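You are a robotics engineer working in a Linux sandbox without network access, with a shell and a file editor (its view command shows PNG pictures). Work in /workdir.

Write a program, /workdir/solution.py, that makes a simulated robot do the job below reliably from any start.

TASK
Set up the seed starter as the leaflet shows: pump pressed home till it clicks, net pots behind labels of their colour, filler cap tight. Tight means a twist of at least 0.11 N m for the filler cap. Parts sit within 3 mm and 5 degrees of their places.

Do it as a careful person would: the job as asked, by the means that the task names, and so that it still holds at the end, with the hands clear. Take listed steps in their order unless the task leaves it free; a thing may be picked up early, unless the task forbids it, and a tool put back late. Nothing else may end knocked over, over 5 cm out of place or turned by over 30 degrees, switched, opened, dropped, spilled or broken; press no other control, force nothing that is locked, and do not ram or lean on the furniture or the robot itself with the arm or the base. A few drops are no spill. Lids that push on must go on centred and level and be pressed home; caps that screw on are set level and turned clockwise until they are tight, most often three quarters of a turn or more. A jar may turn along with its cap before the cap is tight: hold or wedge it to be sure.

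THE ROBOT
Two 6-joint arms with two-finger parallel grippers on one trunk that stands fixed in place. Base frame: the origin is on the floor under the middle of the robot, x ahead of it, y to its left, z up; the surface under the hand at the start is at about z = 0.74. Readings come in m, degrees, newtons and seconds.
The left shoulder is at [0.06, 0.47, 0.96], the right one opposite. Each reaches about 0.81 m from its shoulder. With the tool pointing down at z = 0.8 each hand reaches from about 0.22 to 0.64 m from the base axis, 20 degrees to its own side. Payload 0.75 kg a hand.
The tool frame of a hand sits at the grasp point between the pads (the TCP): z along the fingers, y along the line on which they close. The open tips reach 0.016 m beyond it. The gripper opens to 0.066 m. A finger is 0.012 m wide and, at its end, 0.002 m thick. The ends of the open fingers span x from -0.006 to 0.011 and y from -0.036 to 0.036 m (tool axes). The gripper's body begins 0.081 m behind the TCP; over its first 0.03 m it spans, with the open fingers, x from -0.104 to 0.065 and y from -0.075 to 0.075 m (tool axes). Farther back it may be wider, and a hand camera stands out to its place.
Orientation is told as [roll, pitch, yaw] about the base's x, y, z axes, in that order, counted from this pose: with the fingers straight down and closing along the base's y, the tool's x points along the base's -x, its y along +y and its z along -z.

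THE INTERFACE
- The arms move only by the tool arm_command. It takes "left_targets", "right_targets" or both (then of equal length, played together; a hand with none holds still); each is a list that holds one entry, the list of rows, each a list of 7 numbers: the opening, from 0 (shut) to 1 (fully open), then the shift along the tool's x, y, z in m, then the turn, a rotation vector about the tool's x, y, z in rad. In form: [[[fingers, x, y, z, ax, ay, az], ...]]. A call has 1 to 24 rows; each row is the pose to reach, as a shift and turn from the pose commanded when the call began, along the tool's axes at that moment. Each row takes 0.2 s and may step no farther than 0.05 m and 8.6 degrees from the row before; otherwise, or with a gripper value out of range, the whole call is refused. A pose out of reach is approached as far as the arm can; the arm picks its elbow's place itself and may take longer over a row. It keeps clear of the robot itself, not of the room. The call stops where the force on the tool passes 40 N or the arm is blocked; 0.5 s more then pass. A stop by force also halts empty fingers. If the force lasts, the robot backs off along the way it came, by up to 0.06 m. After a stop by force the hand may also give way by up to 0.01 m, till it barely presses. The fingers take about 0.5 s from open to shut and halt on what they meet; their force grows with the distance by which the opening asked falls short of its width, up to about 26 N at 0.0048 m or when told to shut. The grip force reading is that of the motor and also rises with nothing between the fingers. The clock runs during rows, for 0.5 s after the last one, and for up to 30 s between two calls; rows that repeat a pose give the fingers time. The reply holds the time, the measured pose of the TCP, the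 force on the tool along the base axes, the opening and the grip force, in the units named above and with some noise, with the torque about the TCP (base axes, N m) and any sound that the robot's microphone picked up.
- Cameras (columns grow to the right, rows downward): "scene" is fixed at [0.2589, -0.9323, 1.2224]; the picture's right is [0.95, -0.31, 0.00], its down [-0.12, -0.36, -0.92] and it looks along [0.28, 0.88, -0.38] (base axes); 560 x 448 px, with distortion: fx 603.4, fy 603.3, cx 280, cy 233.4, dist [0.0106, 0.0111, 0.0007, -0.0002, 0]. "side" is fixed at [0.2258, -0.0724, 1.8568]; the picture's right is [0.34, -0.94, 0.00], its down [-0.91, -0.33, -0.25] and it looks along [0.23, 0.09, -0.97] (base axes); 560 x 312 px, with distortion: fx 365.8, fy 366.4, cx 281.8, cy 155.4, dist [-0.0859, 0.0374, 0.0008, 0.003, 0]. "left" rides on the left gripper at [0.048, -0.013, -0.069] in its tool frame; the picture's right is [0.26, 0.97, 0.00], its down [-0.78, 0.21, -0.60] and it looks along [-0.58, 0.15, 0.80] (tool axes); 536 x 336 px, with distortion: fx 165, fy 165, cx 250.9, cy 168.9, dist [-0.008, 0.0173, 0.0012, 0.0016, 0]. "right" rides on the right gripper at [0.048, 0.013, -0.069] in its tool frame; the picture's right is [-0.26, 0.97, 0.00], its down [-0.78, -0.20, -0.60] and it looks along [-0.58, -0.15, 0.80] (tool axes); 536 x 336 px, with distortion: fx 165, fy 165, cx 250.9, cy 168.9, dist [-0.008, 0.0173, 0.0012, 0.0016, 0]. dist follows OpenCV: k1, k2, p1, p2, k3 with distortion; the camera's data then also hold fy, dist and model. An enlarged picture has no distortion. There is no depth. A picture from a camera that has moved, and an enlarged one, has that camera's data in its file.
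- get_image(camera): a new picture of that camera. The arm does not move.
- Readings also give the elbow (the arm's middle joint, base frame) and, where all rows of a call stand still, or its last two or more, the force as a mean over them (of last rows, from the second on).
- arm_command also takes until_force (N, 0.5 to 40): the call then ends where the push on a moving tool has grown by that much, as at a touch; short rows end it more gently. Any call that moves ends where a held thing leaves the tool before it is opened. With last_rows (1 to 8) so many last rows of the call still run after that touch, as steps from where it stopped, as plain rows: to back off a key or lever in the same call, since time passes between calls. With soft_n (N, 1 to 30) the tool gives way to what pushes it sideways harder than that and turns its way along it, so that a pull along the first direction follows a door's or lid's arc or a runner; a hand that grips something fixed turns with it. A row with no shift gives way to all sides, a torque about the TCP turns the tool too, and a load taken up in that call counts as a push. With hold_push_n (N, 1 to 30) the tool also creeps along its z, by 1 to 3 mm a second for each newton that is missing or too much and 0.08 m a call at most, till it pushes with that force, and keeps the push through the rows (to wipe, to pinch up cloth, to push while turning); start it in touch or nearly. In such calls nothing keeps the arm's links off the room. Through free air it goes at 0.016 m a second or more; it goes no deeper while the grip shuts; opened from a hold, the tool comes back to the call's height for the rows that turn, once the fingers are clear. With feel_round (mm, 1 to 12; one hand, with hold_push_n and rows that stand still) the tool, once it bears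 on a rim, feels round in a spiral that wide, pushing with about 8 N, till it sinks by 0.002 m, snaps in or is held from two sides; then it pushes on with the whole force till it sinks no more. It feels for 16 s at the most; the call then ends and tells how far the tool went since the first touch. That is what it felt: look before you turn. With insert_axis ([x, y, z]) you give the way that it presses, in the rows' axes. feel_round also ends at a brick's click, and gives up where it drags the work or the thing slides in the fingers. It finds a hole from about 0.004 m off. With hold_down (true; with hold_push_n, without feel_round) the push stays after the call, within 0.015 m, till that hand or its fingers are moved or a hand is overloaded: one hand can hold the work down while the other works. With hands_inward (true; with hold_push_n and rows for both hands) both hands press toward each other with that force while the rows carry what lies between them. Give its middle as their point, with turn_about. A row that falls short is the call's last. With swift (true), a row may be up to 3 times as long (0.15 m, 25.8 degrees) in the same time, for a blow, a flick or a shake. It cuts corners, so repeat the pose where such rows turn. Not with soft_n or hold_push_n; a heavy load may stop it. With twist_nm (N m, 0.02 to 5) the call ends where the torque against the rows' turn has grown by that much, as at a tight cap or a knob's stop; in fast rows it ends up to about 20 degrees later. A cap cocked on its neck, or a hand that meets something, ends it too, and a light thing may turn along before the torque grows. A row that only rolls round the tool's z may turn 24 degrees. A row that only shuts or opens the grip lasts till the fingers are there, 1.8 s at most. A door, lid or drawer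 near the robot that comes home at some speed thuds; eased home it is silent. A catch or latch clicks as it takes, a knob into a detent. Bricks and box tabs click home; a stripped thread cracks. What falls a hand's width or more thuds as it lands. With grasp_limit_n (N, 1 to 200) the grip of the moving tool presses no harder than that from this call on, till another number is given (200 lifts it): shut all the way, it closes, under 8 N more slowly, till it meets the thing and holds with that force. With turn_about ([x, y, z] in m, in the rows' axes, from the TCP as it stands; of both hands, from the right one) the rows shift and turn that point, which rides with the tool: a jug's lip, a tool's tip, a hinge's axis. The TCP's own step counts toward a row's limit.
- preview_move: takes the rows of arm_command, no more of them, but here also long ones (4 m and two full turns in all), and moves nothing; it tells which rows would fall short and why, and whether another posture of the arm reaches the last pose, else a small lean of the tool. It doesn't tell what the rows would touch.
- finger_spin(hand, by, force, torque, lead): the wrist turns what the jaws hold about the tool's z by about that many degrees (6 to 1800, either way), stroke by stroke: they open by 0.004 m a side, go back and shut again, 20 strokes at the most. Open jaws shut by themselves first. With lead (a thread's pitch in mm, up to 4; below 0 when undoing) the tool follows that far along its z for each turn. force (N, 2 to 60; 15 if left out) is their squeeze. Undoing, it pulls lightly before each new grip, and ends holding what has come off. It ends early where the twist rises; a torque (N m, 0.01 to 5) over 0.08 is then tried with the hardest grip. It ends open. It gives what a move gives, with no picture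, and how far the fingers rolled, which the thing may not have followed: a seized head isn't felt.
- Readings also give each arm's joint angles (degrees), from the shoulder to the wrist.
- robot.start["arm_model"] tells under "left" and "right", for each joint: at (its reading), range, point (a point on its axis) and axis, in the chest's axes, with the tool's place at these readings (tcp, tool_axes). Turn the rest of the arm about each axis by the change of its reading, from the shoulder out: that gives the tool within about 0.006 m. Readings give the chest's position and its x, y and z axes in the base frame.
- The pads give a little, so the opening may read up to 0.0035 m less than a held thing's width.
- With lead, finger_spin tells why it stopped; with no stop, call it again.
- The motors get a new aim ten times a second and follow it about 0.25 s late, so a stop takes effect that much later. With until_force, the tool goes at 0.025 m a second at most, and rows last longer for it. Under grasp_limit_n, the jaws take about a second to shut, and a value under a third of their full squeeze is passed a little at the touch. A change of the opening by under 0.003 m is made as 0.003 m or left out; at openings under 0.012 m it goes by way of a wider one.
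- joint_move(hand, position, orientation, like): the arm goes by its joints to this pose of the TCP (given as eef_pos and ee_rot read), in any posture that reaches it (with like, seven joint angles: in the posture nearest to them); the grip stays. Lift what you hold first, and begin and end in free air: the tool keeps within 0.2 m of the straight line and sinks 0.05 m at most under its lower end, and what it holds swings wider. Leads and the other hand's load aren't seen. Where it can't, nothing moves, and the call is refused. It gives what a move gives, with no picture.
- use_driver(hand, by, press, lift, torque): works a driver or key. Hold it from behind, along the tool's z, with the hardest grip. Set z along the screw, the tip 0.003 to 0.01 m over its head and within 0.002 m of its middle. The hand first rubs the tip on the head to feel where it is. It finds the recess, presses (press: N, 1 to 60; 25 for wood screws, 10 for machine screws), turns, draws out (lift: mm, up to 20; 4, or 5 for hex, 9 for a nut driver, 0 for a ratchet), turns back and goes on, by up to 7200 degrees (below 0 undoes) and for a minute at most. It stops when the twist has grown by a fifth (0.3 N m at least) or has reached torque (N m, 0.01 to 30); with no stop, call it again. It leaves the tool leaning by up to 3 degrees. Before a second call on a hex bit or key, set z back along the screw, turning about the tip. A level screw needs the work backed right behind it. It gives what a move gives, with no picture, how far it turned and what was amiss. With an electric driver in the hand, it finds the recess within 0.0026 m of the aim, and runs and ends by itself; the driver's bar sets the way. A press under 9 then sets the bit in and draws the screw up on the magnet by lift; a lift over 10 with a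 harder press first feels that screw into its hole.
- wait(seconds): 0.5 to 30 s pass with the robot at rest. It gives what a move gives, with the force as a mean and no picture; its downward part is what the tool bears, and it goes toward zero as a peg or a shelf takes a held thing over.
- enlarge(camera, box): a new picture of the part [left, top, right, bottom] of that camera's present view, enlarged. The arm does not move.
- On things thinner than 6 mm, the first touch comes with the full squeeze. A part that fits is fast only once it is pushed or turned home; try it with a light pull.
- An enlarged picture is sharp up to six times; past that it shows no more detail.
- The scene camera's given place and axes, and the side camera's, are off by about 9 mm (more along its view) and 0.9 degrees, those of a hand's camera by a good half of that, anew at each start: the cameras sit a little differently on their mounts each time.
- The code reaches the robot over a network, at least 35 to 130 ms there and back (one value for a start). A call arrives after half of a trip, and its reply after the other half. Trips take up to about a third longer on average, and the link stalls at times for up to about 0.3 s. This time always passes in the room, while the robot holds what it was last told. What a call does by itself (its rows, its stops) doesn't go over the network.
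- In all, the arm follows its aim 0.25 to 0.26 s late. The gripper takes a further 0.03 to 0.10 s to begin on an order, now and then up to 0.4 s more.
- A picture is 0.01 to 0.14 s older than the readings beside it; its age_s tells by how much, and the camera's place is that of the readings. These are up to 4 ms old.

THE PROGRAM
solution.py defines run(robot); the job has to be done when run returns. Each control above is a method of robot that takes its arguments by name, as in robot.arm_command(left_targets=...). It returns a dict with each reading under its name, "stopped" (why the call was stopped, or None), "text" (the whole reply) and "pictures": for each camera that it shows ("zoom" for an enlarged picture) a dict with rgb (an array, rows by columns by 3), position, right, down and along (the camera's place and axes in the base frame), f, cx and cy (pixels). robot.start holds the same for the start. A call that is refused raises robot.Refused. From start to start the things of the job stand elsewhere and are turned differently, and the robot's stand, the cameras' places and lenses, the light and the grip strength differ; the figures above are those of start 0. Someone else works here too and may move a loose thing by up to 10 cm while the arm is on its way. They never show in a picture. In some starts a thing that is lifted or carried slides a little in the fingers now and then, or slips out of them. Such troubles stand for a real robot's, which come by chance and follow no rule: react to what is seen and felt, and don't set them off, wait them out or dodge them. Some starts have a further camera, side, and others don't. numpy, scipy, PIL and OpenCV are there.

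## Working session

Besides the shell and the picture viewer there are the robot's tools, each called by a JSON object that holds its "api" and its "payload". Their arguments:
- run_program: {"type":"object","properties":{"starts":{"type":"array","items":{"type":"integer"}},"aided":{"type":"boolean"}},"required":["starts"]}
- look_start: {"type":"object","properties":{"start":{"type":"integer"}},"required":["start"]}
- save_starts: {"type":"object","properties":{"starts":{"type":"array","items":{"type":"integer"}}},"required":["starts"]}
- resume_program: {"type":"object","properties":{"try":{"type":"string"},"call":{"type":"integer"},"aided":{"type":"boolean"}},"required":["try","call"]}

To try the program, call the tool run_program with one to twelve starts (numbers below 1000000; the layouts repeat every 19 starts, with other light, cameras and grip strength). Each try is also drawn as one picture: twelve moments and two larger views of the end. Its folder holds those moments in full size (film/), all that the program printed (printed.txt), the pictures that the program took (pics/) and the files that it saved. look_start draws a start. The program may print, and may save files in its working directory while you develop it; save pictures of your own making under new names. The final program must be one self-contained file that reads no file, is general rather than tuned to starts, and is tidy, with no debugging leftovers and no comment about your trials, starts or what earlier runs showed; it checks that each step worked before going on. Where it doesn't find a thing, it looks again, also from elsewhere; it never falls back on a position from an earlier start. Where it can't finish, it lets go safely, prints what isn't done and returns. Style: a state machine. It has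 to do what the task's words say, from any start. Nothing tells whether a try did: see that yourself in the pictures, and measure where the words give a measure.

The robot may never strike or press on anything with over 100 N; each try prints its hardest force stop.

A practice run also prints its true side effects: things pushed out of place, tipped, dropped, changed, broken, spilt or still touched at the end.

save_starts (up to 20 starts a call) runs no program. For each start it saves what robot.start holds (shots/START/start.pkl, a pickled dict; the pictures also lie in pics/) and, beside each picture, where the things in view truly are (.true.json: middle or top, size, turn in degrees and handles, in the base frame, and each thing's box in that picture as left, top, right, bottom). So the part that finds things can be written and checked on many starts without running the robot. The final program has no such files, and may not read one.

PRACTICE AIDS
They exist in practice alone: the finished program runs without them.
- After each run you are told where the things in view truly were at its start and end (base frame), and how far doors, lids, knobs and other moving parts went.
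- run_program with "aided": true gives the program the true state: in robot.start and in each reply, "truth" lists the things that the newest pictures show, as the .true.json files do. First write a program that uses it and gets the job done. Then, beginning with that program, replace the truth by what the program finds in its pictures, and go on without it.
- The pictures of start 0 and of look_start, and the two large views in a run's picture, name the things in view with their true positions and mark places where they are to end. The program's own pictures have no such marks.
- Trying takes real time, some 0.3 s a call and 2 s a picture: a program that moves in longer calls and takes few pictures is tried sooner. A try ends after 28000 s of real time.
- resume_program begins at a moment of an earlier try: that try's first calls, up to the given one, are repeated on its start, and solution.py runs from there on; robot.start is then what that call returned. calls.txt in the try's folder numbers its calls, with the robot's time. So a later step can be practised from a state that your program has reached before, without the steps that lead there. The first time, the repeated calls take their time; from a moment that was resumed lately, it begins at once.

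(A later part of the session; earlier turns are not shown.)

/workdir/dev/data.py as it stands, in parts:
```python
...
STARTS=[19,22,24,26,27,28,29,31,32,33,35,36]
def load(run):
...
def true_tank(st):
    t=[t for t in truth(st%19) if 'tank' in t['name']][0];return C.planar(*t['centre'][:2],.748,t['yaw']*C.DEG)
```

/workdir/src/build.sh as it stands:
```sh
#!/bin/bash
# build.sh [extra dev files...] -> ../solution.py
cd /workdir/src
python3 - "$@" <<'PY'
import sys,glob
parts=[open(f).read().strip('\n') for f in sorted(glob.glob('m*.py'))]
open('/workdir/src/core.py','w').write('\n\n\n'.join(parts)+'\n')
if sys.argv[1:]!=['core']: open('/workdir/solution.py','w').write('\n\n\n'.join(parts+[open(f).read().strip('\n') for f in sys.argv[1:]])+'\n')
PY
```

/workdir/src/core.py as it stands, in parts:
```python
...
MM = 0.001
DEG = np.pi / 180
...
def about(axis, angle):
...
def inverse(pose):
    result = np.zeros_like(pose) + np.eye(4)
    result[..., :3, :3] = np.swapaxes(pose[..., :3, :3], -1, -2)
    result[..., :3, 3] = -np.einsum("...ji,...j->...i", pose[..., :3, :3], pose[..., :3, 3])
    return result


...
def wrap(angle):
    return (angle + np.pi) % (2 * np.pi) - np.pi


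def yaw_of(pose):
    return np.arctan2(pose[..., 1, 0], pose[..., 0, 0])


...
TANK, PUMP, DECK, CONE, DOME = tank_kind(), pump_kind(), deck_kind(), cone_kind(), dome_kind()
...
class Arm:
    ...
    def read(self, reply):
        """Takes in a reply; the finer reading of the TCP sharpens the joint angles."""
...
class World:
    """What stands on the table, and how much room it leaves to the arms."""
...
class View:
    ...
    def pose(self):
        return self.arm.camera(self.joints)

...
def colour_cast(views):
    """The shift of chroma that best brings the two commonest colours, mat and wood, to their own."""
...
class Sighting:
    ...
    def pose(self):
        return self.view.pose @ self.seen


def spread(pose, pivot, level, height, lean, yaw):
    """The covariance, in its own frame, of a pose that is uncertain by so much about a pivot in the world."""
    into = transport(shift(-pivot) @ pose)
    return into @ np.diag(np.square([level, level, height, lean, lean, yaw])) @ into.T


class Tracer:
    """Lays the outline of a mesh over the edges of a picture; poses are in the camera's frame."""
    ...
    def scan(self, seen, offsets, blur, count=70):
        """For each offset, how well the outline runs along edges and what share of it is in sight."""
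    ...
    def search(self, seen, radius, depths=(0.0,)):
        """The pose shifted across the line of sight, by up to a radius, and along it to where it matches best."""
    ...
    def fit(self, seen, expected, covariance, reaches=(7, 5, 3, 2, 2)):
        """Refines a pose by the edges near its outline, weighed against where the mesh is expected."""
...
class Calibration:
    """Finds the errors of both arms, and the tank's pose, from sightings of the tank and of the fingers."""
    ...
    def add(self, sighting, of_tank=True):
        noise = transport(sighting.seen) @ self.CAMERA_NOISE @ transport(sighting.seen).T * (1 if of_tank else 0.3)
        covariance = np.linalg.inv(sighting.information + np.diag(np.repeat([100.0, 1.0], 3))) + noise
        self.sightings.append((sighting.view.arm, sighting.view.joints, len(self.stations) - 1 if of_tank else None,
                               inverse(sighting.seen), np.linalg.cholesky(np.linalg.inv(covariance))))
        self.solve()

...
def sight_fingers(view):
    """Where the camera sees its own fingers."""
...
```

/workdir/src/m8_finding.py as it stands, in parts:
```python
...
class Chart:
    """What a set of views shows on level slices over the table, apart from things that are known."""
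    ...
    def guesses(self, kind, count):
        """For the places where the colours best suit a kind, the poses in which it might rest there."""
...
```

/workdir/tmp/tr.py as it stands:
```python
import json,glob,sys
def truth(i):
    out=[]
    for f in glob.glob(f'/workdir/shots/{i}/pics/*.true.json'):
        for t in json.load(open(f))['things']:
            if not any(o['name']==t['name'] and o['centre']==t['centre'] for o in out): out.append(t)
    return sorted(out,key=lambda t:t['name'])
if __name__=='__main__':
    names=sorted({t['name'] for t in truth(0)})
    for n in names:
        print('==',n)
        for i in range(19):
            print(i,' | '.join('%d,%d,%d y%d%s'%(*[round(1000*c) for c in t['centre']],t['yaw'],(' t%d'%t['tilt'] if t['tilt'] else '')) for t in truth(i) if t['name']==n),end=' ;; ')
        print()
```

```bash
cd /workdir; python3 - <<'E'
p='src/m8_finding.py';s=open(p).read()
s+='''

def sight_tank(view, pose, occluders, sure):
    """Fits the tank near a pose, trying wider and wider unless sure of it; None if it is not there."""
    tracer, camera = Tracer(view, TANK.mesh, occluders), inverse(view.pose)
    covariance = spread(pose, view.pose[:3, 3], 0.02, 0.02, 3 * DEG, 8 * DEG)
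    for radius, turns in [(6 * MM, [0]), (25 * MM, [0, -6, 6])] + [(50 * MM, range(-24, 25, 6))] * (not sure):
        starts = [tracer.search(camera @ pose @ about(Z, turn * DEG), radius, np.linspace(-0.4, 0.4, 3) * radius)
                  for turn in turns]
        starts.sort(key=lambda start: -tracer.scan(start, np.zeros((1, 3)), 4.0, 150)[0][0])
        best = max((tracer.fit(tracer.search(start, radius / 3, np.linspace(-0.3, 0.3, 5) * radius), start, covariance,
                               (12, 8, 5, 3, 2, 2)) for start in starts[:3]), key=lambda sighting: sighting.merit)
        if best.match > 0.8 and best.share > 0.3:
            return best
    return None
'''
open(p,'w').write(s)
E
src/build.sh core; cd dev; export OMP_NUM_THREADS=1 OPENBLAS_NUM_THREADS=1; cat > u7.py <<'E'
from data import *
import time
from core import MM,DEG
cv2.setNumThreads(1)
for st in [int(a) for a in sys.argv[1:]] or STARTS:
    arms,views,L=load(f'014_start{st}');cal=C.Calibration(list(arms.values()));t=time.time();w=C.World(list(arms.values()));sv=[v for v in views if v.note=='survey']
    for a in arms.values():
        cal.add(C.sight_fingers([v for v in views if v.note=='fingers' and v.arm is a][0]),False);a.colour_cast=C.colour_cast([v for v in sv if v.arm is a])
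    gs=list(C.Chart(w,sv).guesses(C.TANK,2));T=true_tank(st)
    s=' | '.join('%d poses, off %s yaw %s'%(len(g),((np.mean(g,0)-T)[:2,3]*1e3).round(),np.degrees(C.wrap(C.yaw_of(np.array(g))-C.yaw_of(T))).round()[[0,len(g)//4,-1]]) for g in gs)
    out=[];g=gs[0][len(gs[0])//4]
    for a in arms.values():
      for v in [v for v in views if v.note=='tank' and v.arm is a]:
        r=[C.sight_tank(v,g@C.about(2,f),[],False) for f in(0,np.pi)];b=max([x for x in r if x],key=lambda x:x.merit,default=None)
        out.append('X' if b is None else '%.2f%s'%(b.match,'' if abs(C.wrap(C.yaw_of(b.pose)-C.yaw_of(T)))<.2 else 'FLIP')+('*' if all(r) else ''))
    print(st,s,out,round(time.time()-t))
E
(python3 u7.py 19 22 24 26 27 28 > /tmp/a.txt &  python3 u7.py 29 31 32 33 35 36 > /tmp/b.txt; wait); cat /tmp/a.txt /tmp/b.txt
```

```text
19 9 poses, off [-3. -2.] yaw [ 170. -177.   17.] | 18 poses, off [77. 66.] yaw [  90. -117.   83.] ['0.97', '0.96', '0.95', '0.95', '0.94', '0.96', '0.96', '0.95', '0.90', '0.93'] 9
22 11 poses, off [-6.  6.] yaw [ 171. -176.   17.] | 11 poses, off [ 50. -50.] yaw [84. 97. 57.] ['0.95', '0.95', '0.93', '0.95', '0.92', '0.95', '0.96', '0.95', '0.95', '0.90'] 8
24 9 poses, off [-9. -8.] yaw [ 177. -170.   17.] | 5 poses, off [191. -42.] yaw [ 170.  177. -163.] ['0.92', '0.93', '0.90', '0.86', '0.92', '0.96', '0.95', '0.93', '0.86', '0.92'] 12
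26 13 poses, off [-11.  -6.] yaw [-174.  -21.  179.] | 16 poses, off [ 80. -14.] yaw [-174. -147.  179.] ['0.94', '0.92', '0.90', '0.91', 'X', '0.96', '0.96', '0.92', '0.89', '0.89'] 14
27 8 poses, off [ 8. 10.] yaw [ -11.    2. -171.] | 6 poses, off [-56.  11.] yaw [ 162.  169. -164.] ['0.93', '0.95', '0.80', '0.96', '0.89', '0.96', '0.96', '0.96', '0.85', '0.95'] 9
28 8 poses, off [ 1. -1.] yaw [ 170. -177.   10.] | 6 poses, off [195. -99.] yaw [ 163.  170. -163.] ['0.96', '0.94', '0.92', '0.93', '0.94', '0.95', '0.95', '0.96', '0.91', '0.95'] 9
29 9 poses, off [2. 3.] yaw [ 170. -177.   10.] | 5 poses, off [192.  22.] yaw [ 170.  177. -163.] ['0.82', '0.96', '0.86', '0.94', '0.88', '0.95', '0.94', '0.95', '0.93', '0.90'] 10
31 9 poses, off [1. 4.] yaw [ 170. -177.   10.] | 11 poses, off [56.  6.] yaw [ 150.  163. -143.] ['0.96', '0.96', '0.95', '0.94', '0.93', '0.96', '0.96', '0.96', '0.91', '0.93'] 10
32 6 poses, off [  34. -125.] yaw [ 93. 100.  86.] | 14 poses, off [-14.  -3.] yaw [ 173. -167.   33.] ['X', 'X', 'X', 'X', 'X', 'X', 'X', 'X', 'X', 'X'] 12
33 9 poses, off [-3.  3.] yaw [ -11.    2. -171.] | 9 poses, off [-22. -50.] yaw [-158.  155. -165.] ['0.96', '0.95', '0.92', '0.94', '0.87', '0.97', '0.95', '0.95', '0.89', '0.93'] 9
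35 12 poses, off [-15.   8.] yaw [ -18.    2. -165.] | 11 poses, off [  54. -108.] yaw [-85. -72. -92.] ['0.96', '0.96', '0.95', '0.87', '0.92', '0.95', '0.97', '0.90', '0.91', '0.87'] 9
36 8 poses, off [-6.  8.] yaw [ -19.   -6. -179.] | 17 poses, off [ 33. -54.] yaw [-79.  74. -86.] ['0.95', '0.93', '0.89', '0.93', '0.90', '0.95', '0.94', '0.96', '0.90', '0.91'] 8
```

```bash
cd /workdir && ls src dev tmp | head -120 && wc -l src/*.py && cat src/build.sh && cat src/m0_head.py src/m1_geometry.py src/m2_shapes.py
```

```text
dev:
cal_old.py
data.py
fitlib.py
mont.py
plot.py
shape.py
t1.py
t10.py
t11.py
t12.py
t13.py
t14.py
t15.py
t2.py
t3.py
t4.py
t5.py
t6.py
t7.py
t8.py
t9.py
tankm.py
u1.py
u2.py
u3.py
u4.py
u5.py
u6.py
u7.py
x1.py
x2.py
x3.py
x4.py
x5.py
x6.py
x7.py
x8.py
x_base.py

src:
build.sh
core.py
dev_collect.py
dev_log.py
m0_head.py
m1_geometry.py
m2_shapes.py
m3_kinds.py
m4_arm.py
m5_world.py
m6_views.py
m7_fitting.py
m8_finding.py

tmp:
a.py
cal.pkl
col.pkl
err014.pkl
fake.py
log.pkl
m_scene.png
m_side.png
t1.pkl
t10.pkl
t2.pkl
t3.pkl
tr.py
x.png
y.png
  1260 src/core.py
    42 src/dev_collect.py
    25 src/dev_log.py
    26 src/m0_head.py
    85 src/m1_geometry.py
   144 src/m2_shapes.py
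   152 src/m3_kinds.py
   207 src/m4_arm.py
   144 src/m5_world.py
   135 src/m6_views.py
   169 src/m7_fitting.py
   182 src/m8_finding.py
  2571 total
#!/bin/bash
# build.sh [extra dev files...] -> ../solution.py
cd /workdir/src
python3 - "$@" <<'PY'
import sys,glob
parts=[open(f).read().strip('\n') for f in sorted(glob.glob('m*.py'))]
open('/workdir/src/core.py','w').write('\n\n\n'.join(parts)+'\n')
if sys.argv[1:]!=['core']: open('/workdir/solution.py','w').write('\n\n\n'.join(parts+[open(f).read().strip('\n') for f in sys.argv[1:]])+'\n')
PY
"""Sets up the seed starter in the order of its leaflet.

The program surveys the table with the hand cameras, calibrates both arms on the tank and
draws the tank to where both hands reach it from above. Then it puts in the pump, deck,
net pots, peat cones, domes, filler cap, lamp post and hood. Each step is a state of the
machine in Job; a part counts as fitted only when a picture shows it in its place.

Lengths are in metres and angles in radians; shapes and grips are given in millimetres.
"""
from dataclasses import dataclass, field
from functools import cached_property

import cv2
import numpy as np
from scipy.spatial.transform import Rotation

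MM = 0.001
DEG = np.pi / 180
X, Y, Z = 0, 1, 2
UP = np.array([0.0, 0.0, 1.0])
TABLE_TOP = 0.74
MAT_TOP = 0.748


class Trouble(Exception):
    """A step did not work; the state machine looks again and retries."""
# ------------------------------------------------------------------------------ geometry
# Poses are 4 x 4 matrices. All helpers also take stacks of their arguments.

def shift(offset):
    offset = np.asarray(offset, float)
    pose = np.zeros(offset.shape[:-1] + (4, 4)) + np.eye(4)
    pose[..., :3, 3] = offset
    return pose


def about(axis, angle):
    angle = np.asarray(angle, float)
    i, j = (axis + 1) % 3, (axis + 2) % 3
    pose = np.zeros(angle.shape + (4, 4)) + np.eye(4)
    pose[..., i, i] = pose[..., j, j] = np.cos(angle)
    pose[..., j, i] = np.sin(angle)
    pose[..., i, j] = -pose[..., j, i]
    return pose


def rigid(motion):
    """The pose for six numbers: a shift and a rotation vector."""
    motion = np.asarray(motion, float)
    angle = length(motion[..., 3:])[..., None, None] / np.pi
    cross = np.cross(np.eye(3), motion[..., None, 3:])
    pose = shift(motion[..., :3])
    pose[..., :3, :3] += np.sinc(angle) * cross + np.sinc(angle / 2) ** 2 / 2 * cross @ cross
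    return pose


def motion_of(pose):
    turn = Rotation.from_matrix(pose[..., :3, :3].reshape(-1, 3, 3)).as_rotvec()
    return np.concatenate([pose[..., :3, 3], turn.reshape(pose.shape[:-2] + (3,))], -1)


def inverse(pose):
    result = np.zeros_like(pose) + np.eye(4)
    result[..., :3, :3] = np.swapaxes(pose[..., :3, :3], -1, -2)
    result[..., :3, 3] = -np.einsum("...ji,...j->...i", pose[..., :3, :3], pose[..., :3, 3])
    return result


def transport(pose):
    """The matrix that turns a small motion in the outer frame into the same motion in the pose's frame."""
    back = pose[:3, :3].T
    return np.block([[back, -back @ np.cross(np.eye(3), pose[:3, 3])], [np.zeros((3, 3)), back]])


def apply(pose, points):
    moved = np.atleast_2d(points) @ np.swapaxes(pose[..., :3, :3], -1, -2) + pose[..., None, :3, 3]
    return moved[..., 0, :] if np.ndim(points) == 1 else moved


def length(vector):
    return np.sqrt(np.einsum("...i,...i->...", vector, vector))


def unit(vector):
    return vector / (length(vector)[..., None] + 1e-12)


def wrap(angle):
    return (angle + np.pi) % (2 * np.pi) - np.pi


def yaw_of(pose):
    return np.arctan2(pose[..., 1, 0], pose[..., 0, 0])


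def lean_of(pose):
    """The angle between the pose's z axis and the vertical."""
    return np.arccos(np.clip(pose[..., 2, 2], -1, 1))


def planar(x, y, z, yaw):
    return shift(np.stack(np.broadcast_arrays(x, y, z), -1)) @ about(Z, yaw)


def grid(*axes):
    """Every combination of the given values, one per row."""
    return np.stack(np.meshgrid(*axes, indexing="ij"), -1).reshape(-1, len(axes))


def full_turn(steps):
    return np.arange(steps) * 2 * np.pi / steps
# -------------------------------------------------------------------------------- shapes

def section(half_x, half_y, radius, z, x=0.0, y=0.0, corners=32):
    """A level rounded rectangle, as a ring of points."""
    angle = full_turn(corners) + np.pi / corners
    way = np.c_[np.cos(angle), np.sin(angle)]
    reach = radius if radius >= max(half_x, half_y) else radius / np.cos(np.pi / corners)
    flat = np.sign(way) * [half_x - radius, half_y - radius] + reach * way + [x, y]
    return np.c_[flat, np.full(corners, z)] * MM


def lathe(profile, x=0.0, y=0.0):
    return [section(radius, radius, radius, z, x, y) for radius, z in profile]


def loft(profile, x=0.0, y=0.0, corners=32):
    return [section(*level, x, y, corners) for level in profile]


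def closed(rings):
    return [0 * rings[0] + rings[0].mean(0), *rings, 0 * rings[-1] + rings[-1].mean(0)]


class Mesh:
    """Surfaces through rings of points, and the edges of them that a camera sees."""

    def __init__(self, surfaces, painted=()):
        vertices, faces, edges = [], [], []
        first = face = 0
        for rings in surfaces:
            count = len(rings[0])
            this = np.arange(count)
            after = (this + 1) % count
            for level, ring in enumerate(rings[:-1]):
                low, high = first + level * count, first + (level + 1) * count
                faces.append(np.c_[low + this, low + after, high + after, high + this])
                edges.append(np.c_[low + after, high + after, face + this, face + after, 0 * this])
                if level:
                    drawn = 0 * this + any(ring is line for line in painted)
                    edges.append(np.c_[low + this, low + after, face - count + this, face + this, drawn])
                face += count
            vertices += rings
            first += len(rings) * count
        self.vertices, self.edges = np.vstack(vertices), np.vstack(edges)
        self.quads = self.vertices[np.vstack(faces)]
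        self.middles = self.quads.mean(1)
        self.normals = unit(np.cross(self.quads[:, 2] - self.quads[:, 0], self.quads[:, 3] - self.quads[:, 1]))
        self.centre = (self.vertices.min(0) + self.vertices.max(0)) / 2
        self.radius = length(self.vertices - self.centre).max()

    def facing(self, eye):
        return np.einsum("ij,ij->i", eye - self.middles, self.normals) > 0

    def hides(self, eye, points):
        """Which of the points lie behind the mesh as seen from the eye."""
        rays, distance = unit(points - eye), length(points - eye)
        hidden = length(np.cross(rays, self.centre - eye)) < self.radius
        if hidden.any():
            front = self.facing(eye)
            quads, normals = self.quads[front] - eye, self.normals[front]
            sides = np.cross(quads, np.roll(quads, -1, 1)).reshape(-1, 3)
            inside = (rays[hidden] @ sides.T).reshape(hidden.sum(), -1, 4).max(2) <= 1e-12
            depth = np.einsum("ij,ij->i", self.middles[front] - eye, normals)
            depth = depth / np.minimum(rays[hidden] @ normals.T, -1e-9)
            hidden[hidden] = (inside & (depth < distance[hidden, None] - 0.7 * MM)).any(1)
        return hidden

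    def outline(self, eye, spacing):
        """Points on the visible outline, that far apart in angle, and their outward normals."""
        front = self.facing(eye)
        one, other = front[self.edges[:, 2]], front[self.edges[:, 3]]
        seen = (one != other) | (one & (self.edges[:, 4] > 0))
        edges = self.edges[seen]
        start, span = self.vertices[edges[:, 0]], self.vertices[edges[:, 1]] - self.vertices[edges[:, 0]]
        ray = start + span / 2 - eye
        steps = length(np.cross(span, ray)) / length(ray) ** 2 / spacing
        before = np.r_[0, np.cumsum(steps)]
        place = np.arange(0.5, before[-1], max(1, before[-1] / 900))
        index = np.searchsorted(before, place) - 1
        points = start[index] + span[index] * ((place - before[index]) / steps[index])[:, None]
        normals = unit(np.cross(span[index], points - eye))
        inner = self.middles[np.where(other[seen], edges[:, 3], edges[:, 2])[index]]
        normals *= np.sign(np.einsum("ij,ij->i", points - inner, normals))[:, None]
        clear = ~self.hides(eye, points + 0.1 * MM * normals)
        return points[clear], normals[clear]


def block(half_x, half_y, radius, bottom, top, x=0.0, y=0.0):
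    """An upright prism with rounded corners: its middle, half sizes and corner radius."""
    return np.array([x, y, (bottom + top) / 2, half_x, half_y, (top - bottom) / 2, radius]) * MM


def rod(radius, bottom, top, x=0.0, y=0.0):
    return block(radius, radius, radius, bottom, top, x, y)


def block_distance(solid, points):
    """The signed distance of points from a block, both in the same frame."""
    beyond = np.abs(points - solid[:3]) - solid[3:6]
    x, y, z = beyond[..., X] + solid[6], beyond[..., Y] + solid[6], beyond[..., Z]
    flat = np.hypot(np.maximum(x, 0), np.maximum(y, 0)) + np.minimum(np.maximum(x, y), 0) - solid[6]
    return np.hypot(np.maximum(flat, 0), np.maximum(z, 0)) + np.minimum(np.maximum(flat, z), 0)


def block_points(solids, spacing):
    """Points spread over the surfaces of blocks."""
    found = []
    for solid in solids:
        points = grid(*[np.linspace(-half, half, int(2 * half / spacing) + 2) for half in solid[3:6]])
        points = points[(np.abs(points) > solid[3:6] - 1e-6).any(1)]
        core = np.clip(points[:, :2], solid[6] - solid[3:5], solid[3:5] - solid[6])
        rim = points[:, :2] - core
        points[:, :2] = core + unit(rim) * np.minimum(length(rim), solid[6])[:, None]
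        found.append(points + solid[:3])
    return np.vstack(found)


def finger_rings(side, opening, swell=0.0, levels=None):
    """One finger in the hand's frame, whose origin lies between the two fingertips."""
    depth, back, front, inner, outer = np.array(FINGER, float).T
    rings = []
    for level in depth[::-1] if levels is None else levels:
        low, high, near, far = (np.interp(level, depth, edge) for edge in (back, front, inner, outer))
        rings.append(section((high - low) / 2 + swell, (far - near) / 2 + swell, 0, swell - level,
                             (high + low) / 2, side * (opening / MM + near + far) / 2, 4))
    return rings


def finger_mesh(opening, swell=0.0):
    return Mesh([closed(finger_rings(side, opening, swell)) for side in (1, -1)])


def finger_points(opening):
    corners = np.array([finger_rings(side, opening, levels=(0, 5, 10, 17, 25, 35, 47, 60, 72, 88))
                        for side in (1, -1)])
    return np.stack([corners, (corners + np.roll(corners, 1, 2)) / 2]).reshape(-1, 3)


# Per depth behind the tip: the finger's extent along x, and its inner and outer face.
FINGER = [(0, -5.1, 5.1, 0, 1.9), (48, -23.8, 14.7, 5.1, 23.2), (60, -29.8, 24.2, 6.7, 25.9),
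          (70, -29.8, 24.2, 7.7, 25.9), (74, -24, 16, 7.7, 25.9), (91, -24, 16, 7.7, 25.9)]
BODY_SWELL = 8 * MM
BODY_POINTS = block_points([block(20, 69, 0, -116, -96, -4), block(8, 18, 0, -100, -86, 45),
                            block(28, 19, 0, -150, -112, -78), rod(26, -230, -140)], 24 * MM)
```

```bash
cd /workdir && cat src/m3_kinds.py src/m4_arm.py
```

```text
# ------------------------------------------------------------------- the parts of the kit

@dataclass(eq=False)
class Grip:
    """A way to hold a part: the hand's pose in the part's frame."""
    pose: np.ndarray
    width: float
    cost: float = 0.0
    fits: bool = True


def grips_across(axis, width, point, leans, beyond=2.0, cost=0.0, fits=True):
    """Grips that close along an axis of the part, leaning about it, with the camera on either side."""
    closing = {X: about(Z, np.pi / 2), Y: np.eye(4), Z: about(X, np.pi / 2)}[axis]
    return [Grip(shift(np.array(point) * MM) @ closing @ about(Y, np.pi + lean * DEG) @ shift(UP * beyond * MM)
                 @ about(Z, side), width * MM, cost, fits) for lean in leans for side in (0, np.pi)]


@dataclass(eq=False)
class Kind:
    """A kind of part. Its frame has z up and its origin at the foot, as the part is fitted."""
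    name: str
    colours: list
    mesh: Mesh
    solids: list
    rests: list
    grips: list = field(default_factory=list)
    symmetry: int = 0
    squeeze: float = 200.0
    mass: float = 0.02

    def __post_init__(self):
        self.points = block_points(self.solids, 11 * MM)
        lowest = [apply(rest, self.mesh.vertices)[:, Z].min() for rest in self.rests]
        self.rests = [shift(-np.r_[apply(rest, self.mesh.centre)[:2], low]) @ rest
                      for rest, low in zip(self.rests, lowest)]

    @property
    def twins(self):
        """The turns about z that leave the part as it is; symmetry 0 stands for a round part."""
        return about(Z, full_turn(self.symmetry or 24))

    def yaws(self, rest):
        """Yaws, finely enough spaced for a search, in which the part looks different as it rests."""
        steps = 2 * int(self.mesh.radius / 0.007 + 7)
        if abs(rest[2, 2]) < 0.9:
            return full_turn(steps)
        return full_turn(steps)[:steps // self.symmetry if self.symmetry else 1]


STANDING, INVERTED = np.eye(4), about(X, np.pi)
HOLE_PITCH, OPENING_Y, TANK_TOP = 63.7, -22.0, 62.0
PUMP_SEAT, NECK, SOCKET = (32.0, OPENING_Y), (-88.0, 38.0), (0.0, 44.0)
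POT_COLOURS = ("green", "purple", "orange")
SIDEWAYS = (0, 10, 20, 30, 45, 60, 75, 90, 105, 120, 135, 150, 165, 180)
LEANS = (0, 10, -10, 20, -20, 32, -32, 45, -45)
ALL_ROUND = range(0, 360, 15)


def lying(degrees=90):
    return about(Y, degrees * DEG)


def tank_kind():
    body = closed(loft([(122.3, 61.3, 7.6, 0), (125, 64, 10.3, 2.7), (125, 64, 10.3, 61.8), (124.8, 63.8, 10, 62)]))
    body[-1:] = loft([(95.1, 24.1, 0.3, 62), (95.1, 24.1, 0.3, 58.2)], 0, OPENING_Y) + loft(
        [(120, 59, 5, 58.2), (120, 59, 5, 3), (0, 0, 0, 3)])
    socket = loft([(15.05, 11.2, 1, 62), (15.05, 11.2, 1, 86), (11.35, 7.35, 0.3, 86), (11.35, 7.35, 0.3, 62),
                   (0, 0, 0, 62)], *SOCKET, 12)
    neck = lathe([(12.8, 62), (12.8, 71.8), (9, 71.8), (9, 62), (0, 62)], *NECK)
    seat = lathe([(16.4, 7.19), (15.9, 7.2), (0, 7.2)], *PUMP_SEAT)
    solids = [block(125, 64, 10, 0, 6), block(125, 9, 5, 0, 62, 0, -55), block(125, 31, 10, 0, 62, 0, 33),
              block(15, 64, 10, 0, 62, 110), block(15, 64, 10, 0, 62, -110),
              block(15, 11.2, 1, 62, 86, *SOCKET), rod(12.8, 62, 72, *NECK)]
    grips = (grips_across(X, 30, (*SOCKET, 72), LEANS) + grips_across(Y, 22.4, (*SOCKET, 72), LEANS)
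             + grips_across(Y, 18, (0, -55, 52), LEANS, cost=1.0))
    return Kind("tank", ["pale"], Mesh([body, socket, neck, seat], [seat[1]]), solids, [STANDING], grips, 1)


def pump_kind():
    mesh = Mesh([closed(lathe([(15, 0), (15, 17), (12.2, 19.7), (6.55, 19.7), (6.55, 46), (5.5, 47)]))])
    grips = (grips_across(Y, 13, (0, 0, 29), SIDEWAYS[:10]) + grips_across(Y, 13, (0, 0, 38), (0, 10, 20), cost=1.0)
             + grips_across(Y, 30, (0, 0, 9), SIDEWAYS[4:], fits=False)
             + grips_across(Z, 47, (0, 0, 23.5), (0,), cost=1.0, fits=False))
    return Kind("pump", ["blue", "pale"], mesh, [rod(15, 0, 20), rod(6.5, 20, 47)], [STANDING, lying(), lying(106)], grips)


def deck_kind():
    plate = closed(loft([(94.5, 23.5, 1, 0), (94.5, 23.5, 1, 6.5), (99.6, 28.5, 6.5, 6.5), (99.6, 28.5, 6.5, 16.5)]))
    holes = [lathe([(17.9, 16.51), (17.4, 16.52), (0, 16.53)], place * HOLE_PITCH) for place in (-1, 0, 1)]
    solids = [block(99.6, 5.5, 3, 0, 16.5, 0, y) for y in (-23, 23)] + [
        block(half, 28.5, 3, 0, 16.5, x) for x, half in ((-90.3, 9.3), (-31.8, 14.4), (31.8, 14.4), (90.3, 9.3))]
    grips = grips_across(Y, 57, (0, 0, 11.5), LEANS, 1.5) + grips_across(
        X, 30, (HOLE_PITCH / 2, 0, 9), LEANS[:7], cost=3.0)
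    return Kind("deck", ["pale"], Mesh([plate, *holes], [hole[1] for hole in holes]), solids, [STANDING], grips, 2,
                mass=0.08)


def pot_kind(colour):
    mesh = Mesh([closed(lathe([(14, 0), (16.9, 32), (20, 32), (20, 43), (19, 44), (15.9, 44), (12, 3)]))])
    grips = grips_across(Y, 40, (0, 0, 37.5), SIDEWAYS[:8]) + grips_across(
        Y, 31, (0, 0, 14), SIDEWAYS[5:], fits=False) + grips_across(Z, 44, (0, 0, 22), (0,), cost=2.0, fits=False)
    return Kind(colour + " net pot", [colour], mesh, [rod(15, 0, 16), rod(16.5, 16, 32), rod(20, 32, 44)],
                [STANDING, lying(79.4), INVERTED], grips, squeeze=14.0)


def cone_kind():
    rings = closed(lathe([(10.8, 0), (13.45, 45.8), (11.6, 47.6), (3.1, 47.6)]))
    grips = (grips_across(Y, 26, (0, 0, 38), SIDEWAYS[:8]) + grips_across(Y, 24, (0, 0, 20), SIDEWAYS[4:], fits=False)
             + grips_across(Z, 47.6, (0, 0, 23.8), (0,), cost=1.0, fits=False))
    return Kind("peat cone", ["brown"], Mesh([rings], [rings[-2]]), [rod(12, 0, 24), rod(13.4, 24, 47.6)],
                [STANDING, lying(86.7), INVERTED], grips, squeeze=6.0)


def dome_kind():
    mesh = Mesh([closed(lathe([(24, 0), (23.4, 31), (22, 35), (8, 36.5)]))])
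    return Kind("dome", ["pale"], mesh, [rod(24, 0, 37)], [STANDING, lying(91), INVERTED],
                grips_across(Y, 47.5, (0, 0, 20), SIDEWAYS), squeeze=8.0)


def cap_kind():
    mesh = Mesh([closed(lathe([(13.6, 13), (13.6, 0), (16.9, 0), (16.9, 15), (15.9, 16)]))])
    grips = grips_across(Y, 34, (0, 0, 7), (0, 10, 20), 1.0) + grips_across(
        Y, 34, (0, 0, 8), SIDEWAYS[3:], 1.0, fits=False)
    return Kind("filler cap", ["blue"], mesh, [rod(17, 0, 16)], [STANDING, lying(), INVERTED], grips)


def post_kind():
    mesh = Mesh([closed(loft([(10.95, 7, 1, 0), (10.95, 7, 1, 118), (7.9, 5, 1, 118), (7.9, 5, 1, 142)], corners=12))])
    leans = [lean for lean in range(-135, 136, 15)]
    grips = [grip for axis, width, cost in ((Y, 14, 0.0), (X, 22, 0.3))
             for height, extra in ((75, 0.0), (100, 0.5))
             for grip in grips_across(axis, width, (0, 0, height), leans, 4.0, cost + extra)]
    return Kind("lamp post", ["pale"], mesh, [block(11, 7, 1, 0, 118), block(8, 5, 1, 118, 142)],
                [STANDING, about(X, np.pi / 2), lying()], grips, 2, mass=0.06)


def hood_kind():
    lamp = closed(loft([(95, 28, 12.4, 1), (95, 28, 12.4, 16)], 0, -66))
    socket = loft([(8.3, 5.4, 0.8, 1), (14.25, 11.1, 1.5, 1), (14.25, 11.1, 1.5, 23), (8.3, 5.4, 0.8, 23),
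                   (8.3, 5.4, 0.8, 1)], corners=12)
    arm = closed(loft([(11.8, 14.5, 0, 5), (11.8, 14.5, 0, 12.5)], 0, -24.5, 4))
    solids = [block(95, 28, 12, 0, 16, 0, -66), block(14.25, 11.1, 1, 0, 23), block(11.8, 14.5, 0, 0, 12.5, 0, -24.5)]
    grips = (grips_across(Y, 22.2, (0, 0, 18), LEANS, 2.0) + grips_across(Y, 56, (0, -66, 8), LEANS, cost=4.0)
             + grips_across(X, 23.6, (0, -24, 7), LEANS, cost=1.0, fits=False))
    return Kind("lamp hood", ["pale"], Mesh([lamp, socket, arm]), solids, [STANDING], grips, 1, mass=0.12)


TANK, PUMP, DECK, CONE, DOME = tank_kind(), pump_kind(), deck_kind(), cone_kind(), dome_kind()
CAP, POST, HOOD = cap_kind(), post_kind(), hood_kind()
POTS = {colour: pot_kind(colour) for colour in POT_COLOURS}
KIT = [PUMP, DECK, *POTS.values(), CONE, CONE, CONE, DOME, DOME, DOME, CAP, POST, HOOD]
# ------------------------------------------------------------------------------ the arms

LINKS = [(Z, (0, 0, 0)), (Y, (0, 0, 0)), (Y, (0.05955, 0, 0.3)), (Z, (0, 0, 0.3)), (Y, (0, 0, 0)), (Z, (0, 0, 0))]
UPPER_ARM, UPPER_ARM_BEND, FOREARM, WRIST_TO_TCP = np.hypot(0.05955, 0.3), np.arctan2(0.05955, 0.3), 0.3, 0.1997
LINK_MASSES = [(1, 0.8, (0.02, 0, 0.2)), (2, 0.75, (0, 0, 0.17)), (4, 0.15, (0, 0, 0.04)), (5, 0.65, (-0.005, 0, 0.1))]
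JOINTS_LOW = np.array([-110, -60, 29, -115, 14, -171]) * DEG
JOINTS_HIGH = np.array([110, 67, 155, 115, 122, 171]) * DEG
TOOL_DOWN = about(Y, np.pi)
TCP_TO_TIPS = shift(np.array([3.2, 0, 16.3]) * MM)
WIDE_OPEN = 66 * MM
# How far each joint gives per N m, and the half width of its friction band, bare and per N m.
GIVE = np.array([0.62, 0.16, 0.2, 0.83, 0.68, 6.0]) * DEG
FRICTION = np.array([0.26, 0.28, 0.1, 0.1, 0.1, 0.3]) * DEG
FRICTION_PER_LOAD = np.array([0.03, 0.058, 0.085, 0.1, 0.05, 0.0]) * DEG
ROW_SHIFT, ROW_TURN, ROWS_PER_CALL = 0.045, 8.2 * DEG, 21


def link_frames(joints):
    """The frames of the six joints and of the TCP, from the shoulder."""
    frames = [np.eye(4)]
    for index, (axis, offset) in enumerate(LINKS):
        frames.append(frames[-1] @ shift(offset) @ about(axis, joints[..., index]))
    return frames[1:] + [frames[-1] @ shift(UP * WRIST_TO_TCP)]


def joints_for(tcp):
    """The joint angles that put the TCP at a pose from the shoulder, with elbow up and wrist bent down."""
    wrist = tcp[..., :3, 3] - WRIST_TO_TCP * tcp[..., :3, Z]
    reach = length(wrist)
    slope = np.arctan2(length(wrist[..., :2]), wrist[..., Z])
    upper, fore = (np.arccos(np.clip((near ** 2 + reach ** 2 - far ** 2) / (2 * near * reach), -1, 1))
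                   for near, far in ((UPPER_ARM, FOREARM), (FOREARM, UPPER_ARM)))
    waist = np.arctan2(wrist[..., Y], wrist[..., X])
    hand = about(Y, -slope - fore) @ about(Z, -waist) @ tcp
    return np.stack([waist, slope - upper - UPPER_ARM_BEND, upper + fore + UPPER_ARM_BEND,
                     np.arctan2(hand[..., 1, 2], hand[..., 0, 2]), lean_of(hand),
                     np.arctan2(hand[..., 2, 1], -hand[..., 2, 0])], -1)


def strain(joints):
    """A cost that grows toward the ends of the joints' ranges and is infinite beyond them."""
    room = np.minimum(joints - JOINTS_LOW, JOINTS_HIGH - joints)
    cost = 3 * np.exp(-np.maximum(room, 0) / (np.array([8, 5, 9, 20, 9, 12]) * DEG)).sum(-1)
    return np.where((room > 0).all(-1), cost, np.inf)


def jacobian(joints, offset=TCP_TO_TIPS):
    """How a point of the hand shifts and turns, in base axes, per joint."""
    frames = link_frames(joints)
    point = (frames[-1] @ offset)[..., :3, 3]
    axes = [frame[..., :3, axis] for frame, (axis, _) in zip(frames, LINKS)]
    return np.stack([np.concatenate([np.cross(axis, point - frame[..., :3, 3]), axis], -1)
                     for axis, frame in zip(axes, frames)], -1)


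def weight_torques(joints):
    frames = link_frames(joints)
    torques = np.zeros(joints.shape)
    for link, mass, centre in LINK_MASSES:
        place = apply(frames[link], np.array(centre))
        for index in range(1, link + 1):
            moment = np.cross(place - frames[index][..., :3, 3], -9.81 * mass * UP)
            torques[..., index] += (moment * frames[index][..., :3, LINKS[index][0]]).sum(-1)
    return torques


class Arm:
    """One arm: its calibrated kinematics, and commands that allow for its give and friction.

    Poses of the hand are those of the point between the fingertips. `errors` holds what the
    calibration finds: six joint offsets, the camera's misplacement and the shoulder's.
    """

    def __init__(self, robot, side):
        self.robot, self.side = robot, side
        self.signs = np.array([-1, 1, 1, -1, 1, -1]) if side == "left" else np.ones(6)
        self.shoulder = shift(np.add(robot.start["chest position"], robot.start["arm_model"][side]["point"][1]))
        self.errors, self.colour_cast = np.zeros(15), np.zeros(2)
        self.opening = WIDE_OPEN
        self.held, self.hold = None, None
        self.bias = np.zeros(6)
        self.read(robot.start)
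        self.nominal_mount = inverse(self.shoulder @ link_frames(self.joints)[-1] @ TCP_TO_TIPS) @ camera_pose(
            robot.start["pictures"][side])
        self.lose_aim()

    def read(self, reply):
        """Takes in a reply; the finer reading of the TCP sharpens the joint angles."""
        self.reply, self.restless = reply, True
        self.width = reply[self.side + "_gripper_width"]
        joints = np.delete(reply[self.side + "_joint angles"], 2) * DEG * self.signs
        roll, pitch, yaw = np.array(reply[self.side + "_ee_rot"]) * DEG
        self.tcp = (shift(reply[self.side + "_eef_pos"]) @ about(Z, yaw) @ about(Y, pitch) @ about(X, roll)
                    @ TOOL_DOWN)
        weights = np.repeat([6.0, 0.85], 3)
        slopes = jacobian(joints, np.eye(4)) * weights[:, None]
        miss = pose_change(self.shoulder @ link_frames(joints)[-1], self.tcp) * weights
        self.joints = joints + np.linalg.solve(slopes.T @ slopes + np.eye(6), slopes.T @ miss)

    def base(self, errors=None):
        return shift((self.errors if errors is None else errors)[..., 12:]) @ self.shoulder

    def hand(self, joints=None, errors=None):
        joints = self.joints if joints is None else joints
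        errors = self.errors if errors is None else errors
        return self.base(errors) @ link_frames(joints + errors[..., :6])[-1] @ TCP_TO_TIPS

    def forearm(self, joints=None):
        return self.base() @ link_frames(self.joints if joints is None else joints)[2]

    def mount(self, errors=None):
        return self.nominal_mount @ rigid((self.errors if errors is None else errors)[..., 6:12])

    def camera(self, joints=None):
        return self.hand(joints) @ self.mount()

    def solve(self, hand):
        return joints_for(inverse(self.base()) @ hand @ inverse(TCP_TO_TIPS)) - self.errors[:6]

    def lead(self, joints, way, push=np.zeros(6)):
        """How far the command must lead joints that move that way, for the hand to exert a push."""
        weight = 9.81 * self.held.kind.mass if self.held else 0.0
        effort = (push + np.r_[weight * UP, 0, 0, 0]) @ jacobian(joints) - weight_torques(joints)
        return GIVE * effort + way * (FRICTION + FRICTION_PER_LOAD * np.abs(effort))

    def lose_aim(self):
        """After a stop the robot's commanded pose is known only roughly."""
        self.aim, self.aim_known = self.tcp, False

    def regain_aim(self):
        """A joint move on the spot makes the commanded pose known again; only in free air."""
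        if self.aim_known:
            return
        aim = self.shoulder @ link_frames(self.joints + self.lead(self.joints, 0))[-1]
        angles = Rotation.from_matrix((aim @ TOOL_DOWN)[:3, :3]).as_euler("xyz", degrees=True)
        try:
            self.read(self.robot.joint_move(hand=self.side, position=aim[:3, 3].tolist(), orientation=angles.tolist(),
                                            like=list(self.reply[self.side + "_joint angles"])))
        except self.robot.Refused:
            return
        self.aim, self.aim_known, self.bias = aim, not self.reply["stopped"], np.zeros(6)

    def send(self, aims, **options):
        """Plays commanded TCP poses, one per row, and tells why the robot stopped early, if it did."""
        rows = []
        for aim in aims:
            last = rows[-1] if rows else self.aim
            step = motion_of(inverse(last) @ aim)
            parts = int(max(length(step[:3]) / ROW_SHIFT, length(step[3:]) / ROW_TURN)) + 1
            rows += [last @ rigid(step * (part + 1) / parts) for part in range(parts)]
        for first in range(0, len(rows), ROWS_PER_CALL):
            call = np.array(rows[first:first + ROWS_PER_CALL])
            targets = [[self.opening / WIDE_OPEN, *row] for row in motion_of(inverse(self.aim) @ call).tolist()]
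            self.read(self.robot.arm_command(**{self.side + "_targets": [targets]}, **options))
            self.aim = call[-1]
            if self.reply["stopped"]:
                self.lose_aim()
                return self.reply["stopped"]
        return None

    def follow(self, path, push=np.zeros(6), rest=0, **options):
        """Moves through joint angles, one set per row, and rests for some rows at the last."""
        path = np.atleast_2d(path)
        way = np.clip(np.diff(np.vstack([self.joints, path]), axis=0) * min(len(path), 4) / (0.15 * DEG), -1, 1)
        aims = self.shoulder @ link_frames(path + self.bias + self.lead(path, way, push))[-1]
        return self.send([*aims] + [aims[-1]] * rest, **options)

    def line(self, hand, step):
        """Joint angles along the straight way to a pose of the hand, no more than a step apart."""
        start = self.hand()
        change = motion_of(inverse(start) @ hand)
        rows = int(max(length(change[:3]) / step, length(change[3:]) / ROW_TURN / 0.9)) + 1
        return self.solve(start @ rigid(np.arange(1, rows + 1)[:, None] / rows * change))

    def go(self, hand, step=0.02, **options):
        return self.follow(self.line(hand, step), **options)

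    def settle(self, hand, within=0.8 * MM, point=np.zeros(3), tries=4):
        """Corrects the pose in free air until a point of the hand lies that near its place."""
        target = self.solve(hand)
        for _ in range(tries):
            miss = apply(hand, point) - apply(self.hand(), point)
            if length(miss * [1, 1, 0.6]) < within and np.abs(target - self.joints).max() < 1.2 * DEG:
                break
            self.bias = np.clip(self.bias + 0.5 * (target - self.joints), -DEG, DEG)
            if self.follow(target):
                break

    def grip(self, opening, squeeze=None):
        self.opening = float(np.clip(opening, 0, WIDE_OPEN))
        self.send([self.aim], **({"grasp_limit_n": squeeze} if squeeze else {}))

    def pause(self, seconds=0.5):
        self.read(self.robot.wait(seconds=seconds))
        self.restless = False


def pose_change(start, end):
    """The shift and turn from one pose to another, in base axes."""
    return np.concatenate([end[..., :3, 3] - start[..., :3, 3], motion_of(end @ inverse(start))[..., 3:]], -1)


def camera_pose(picture):
    left, _, right = np.linalg.svd(np.c_[picture["right"], picture["down"], picture["along"]])
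    pose = shift(picture["position"])
    pose[:3, :3] = left @ right
    return pose
```

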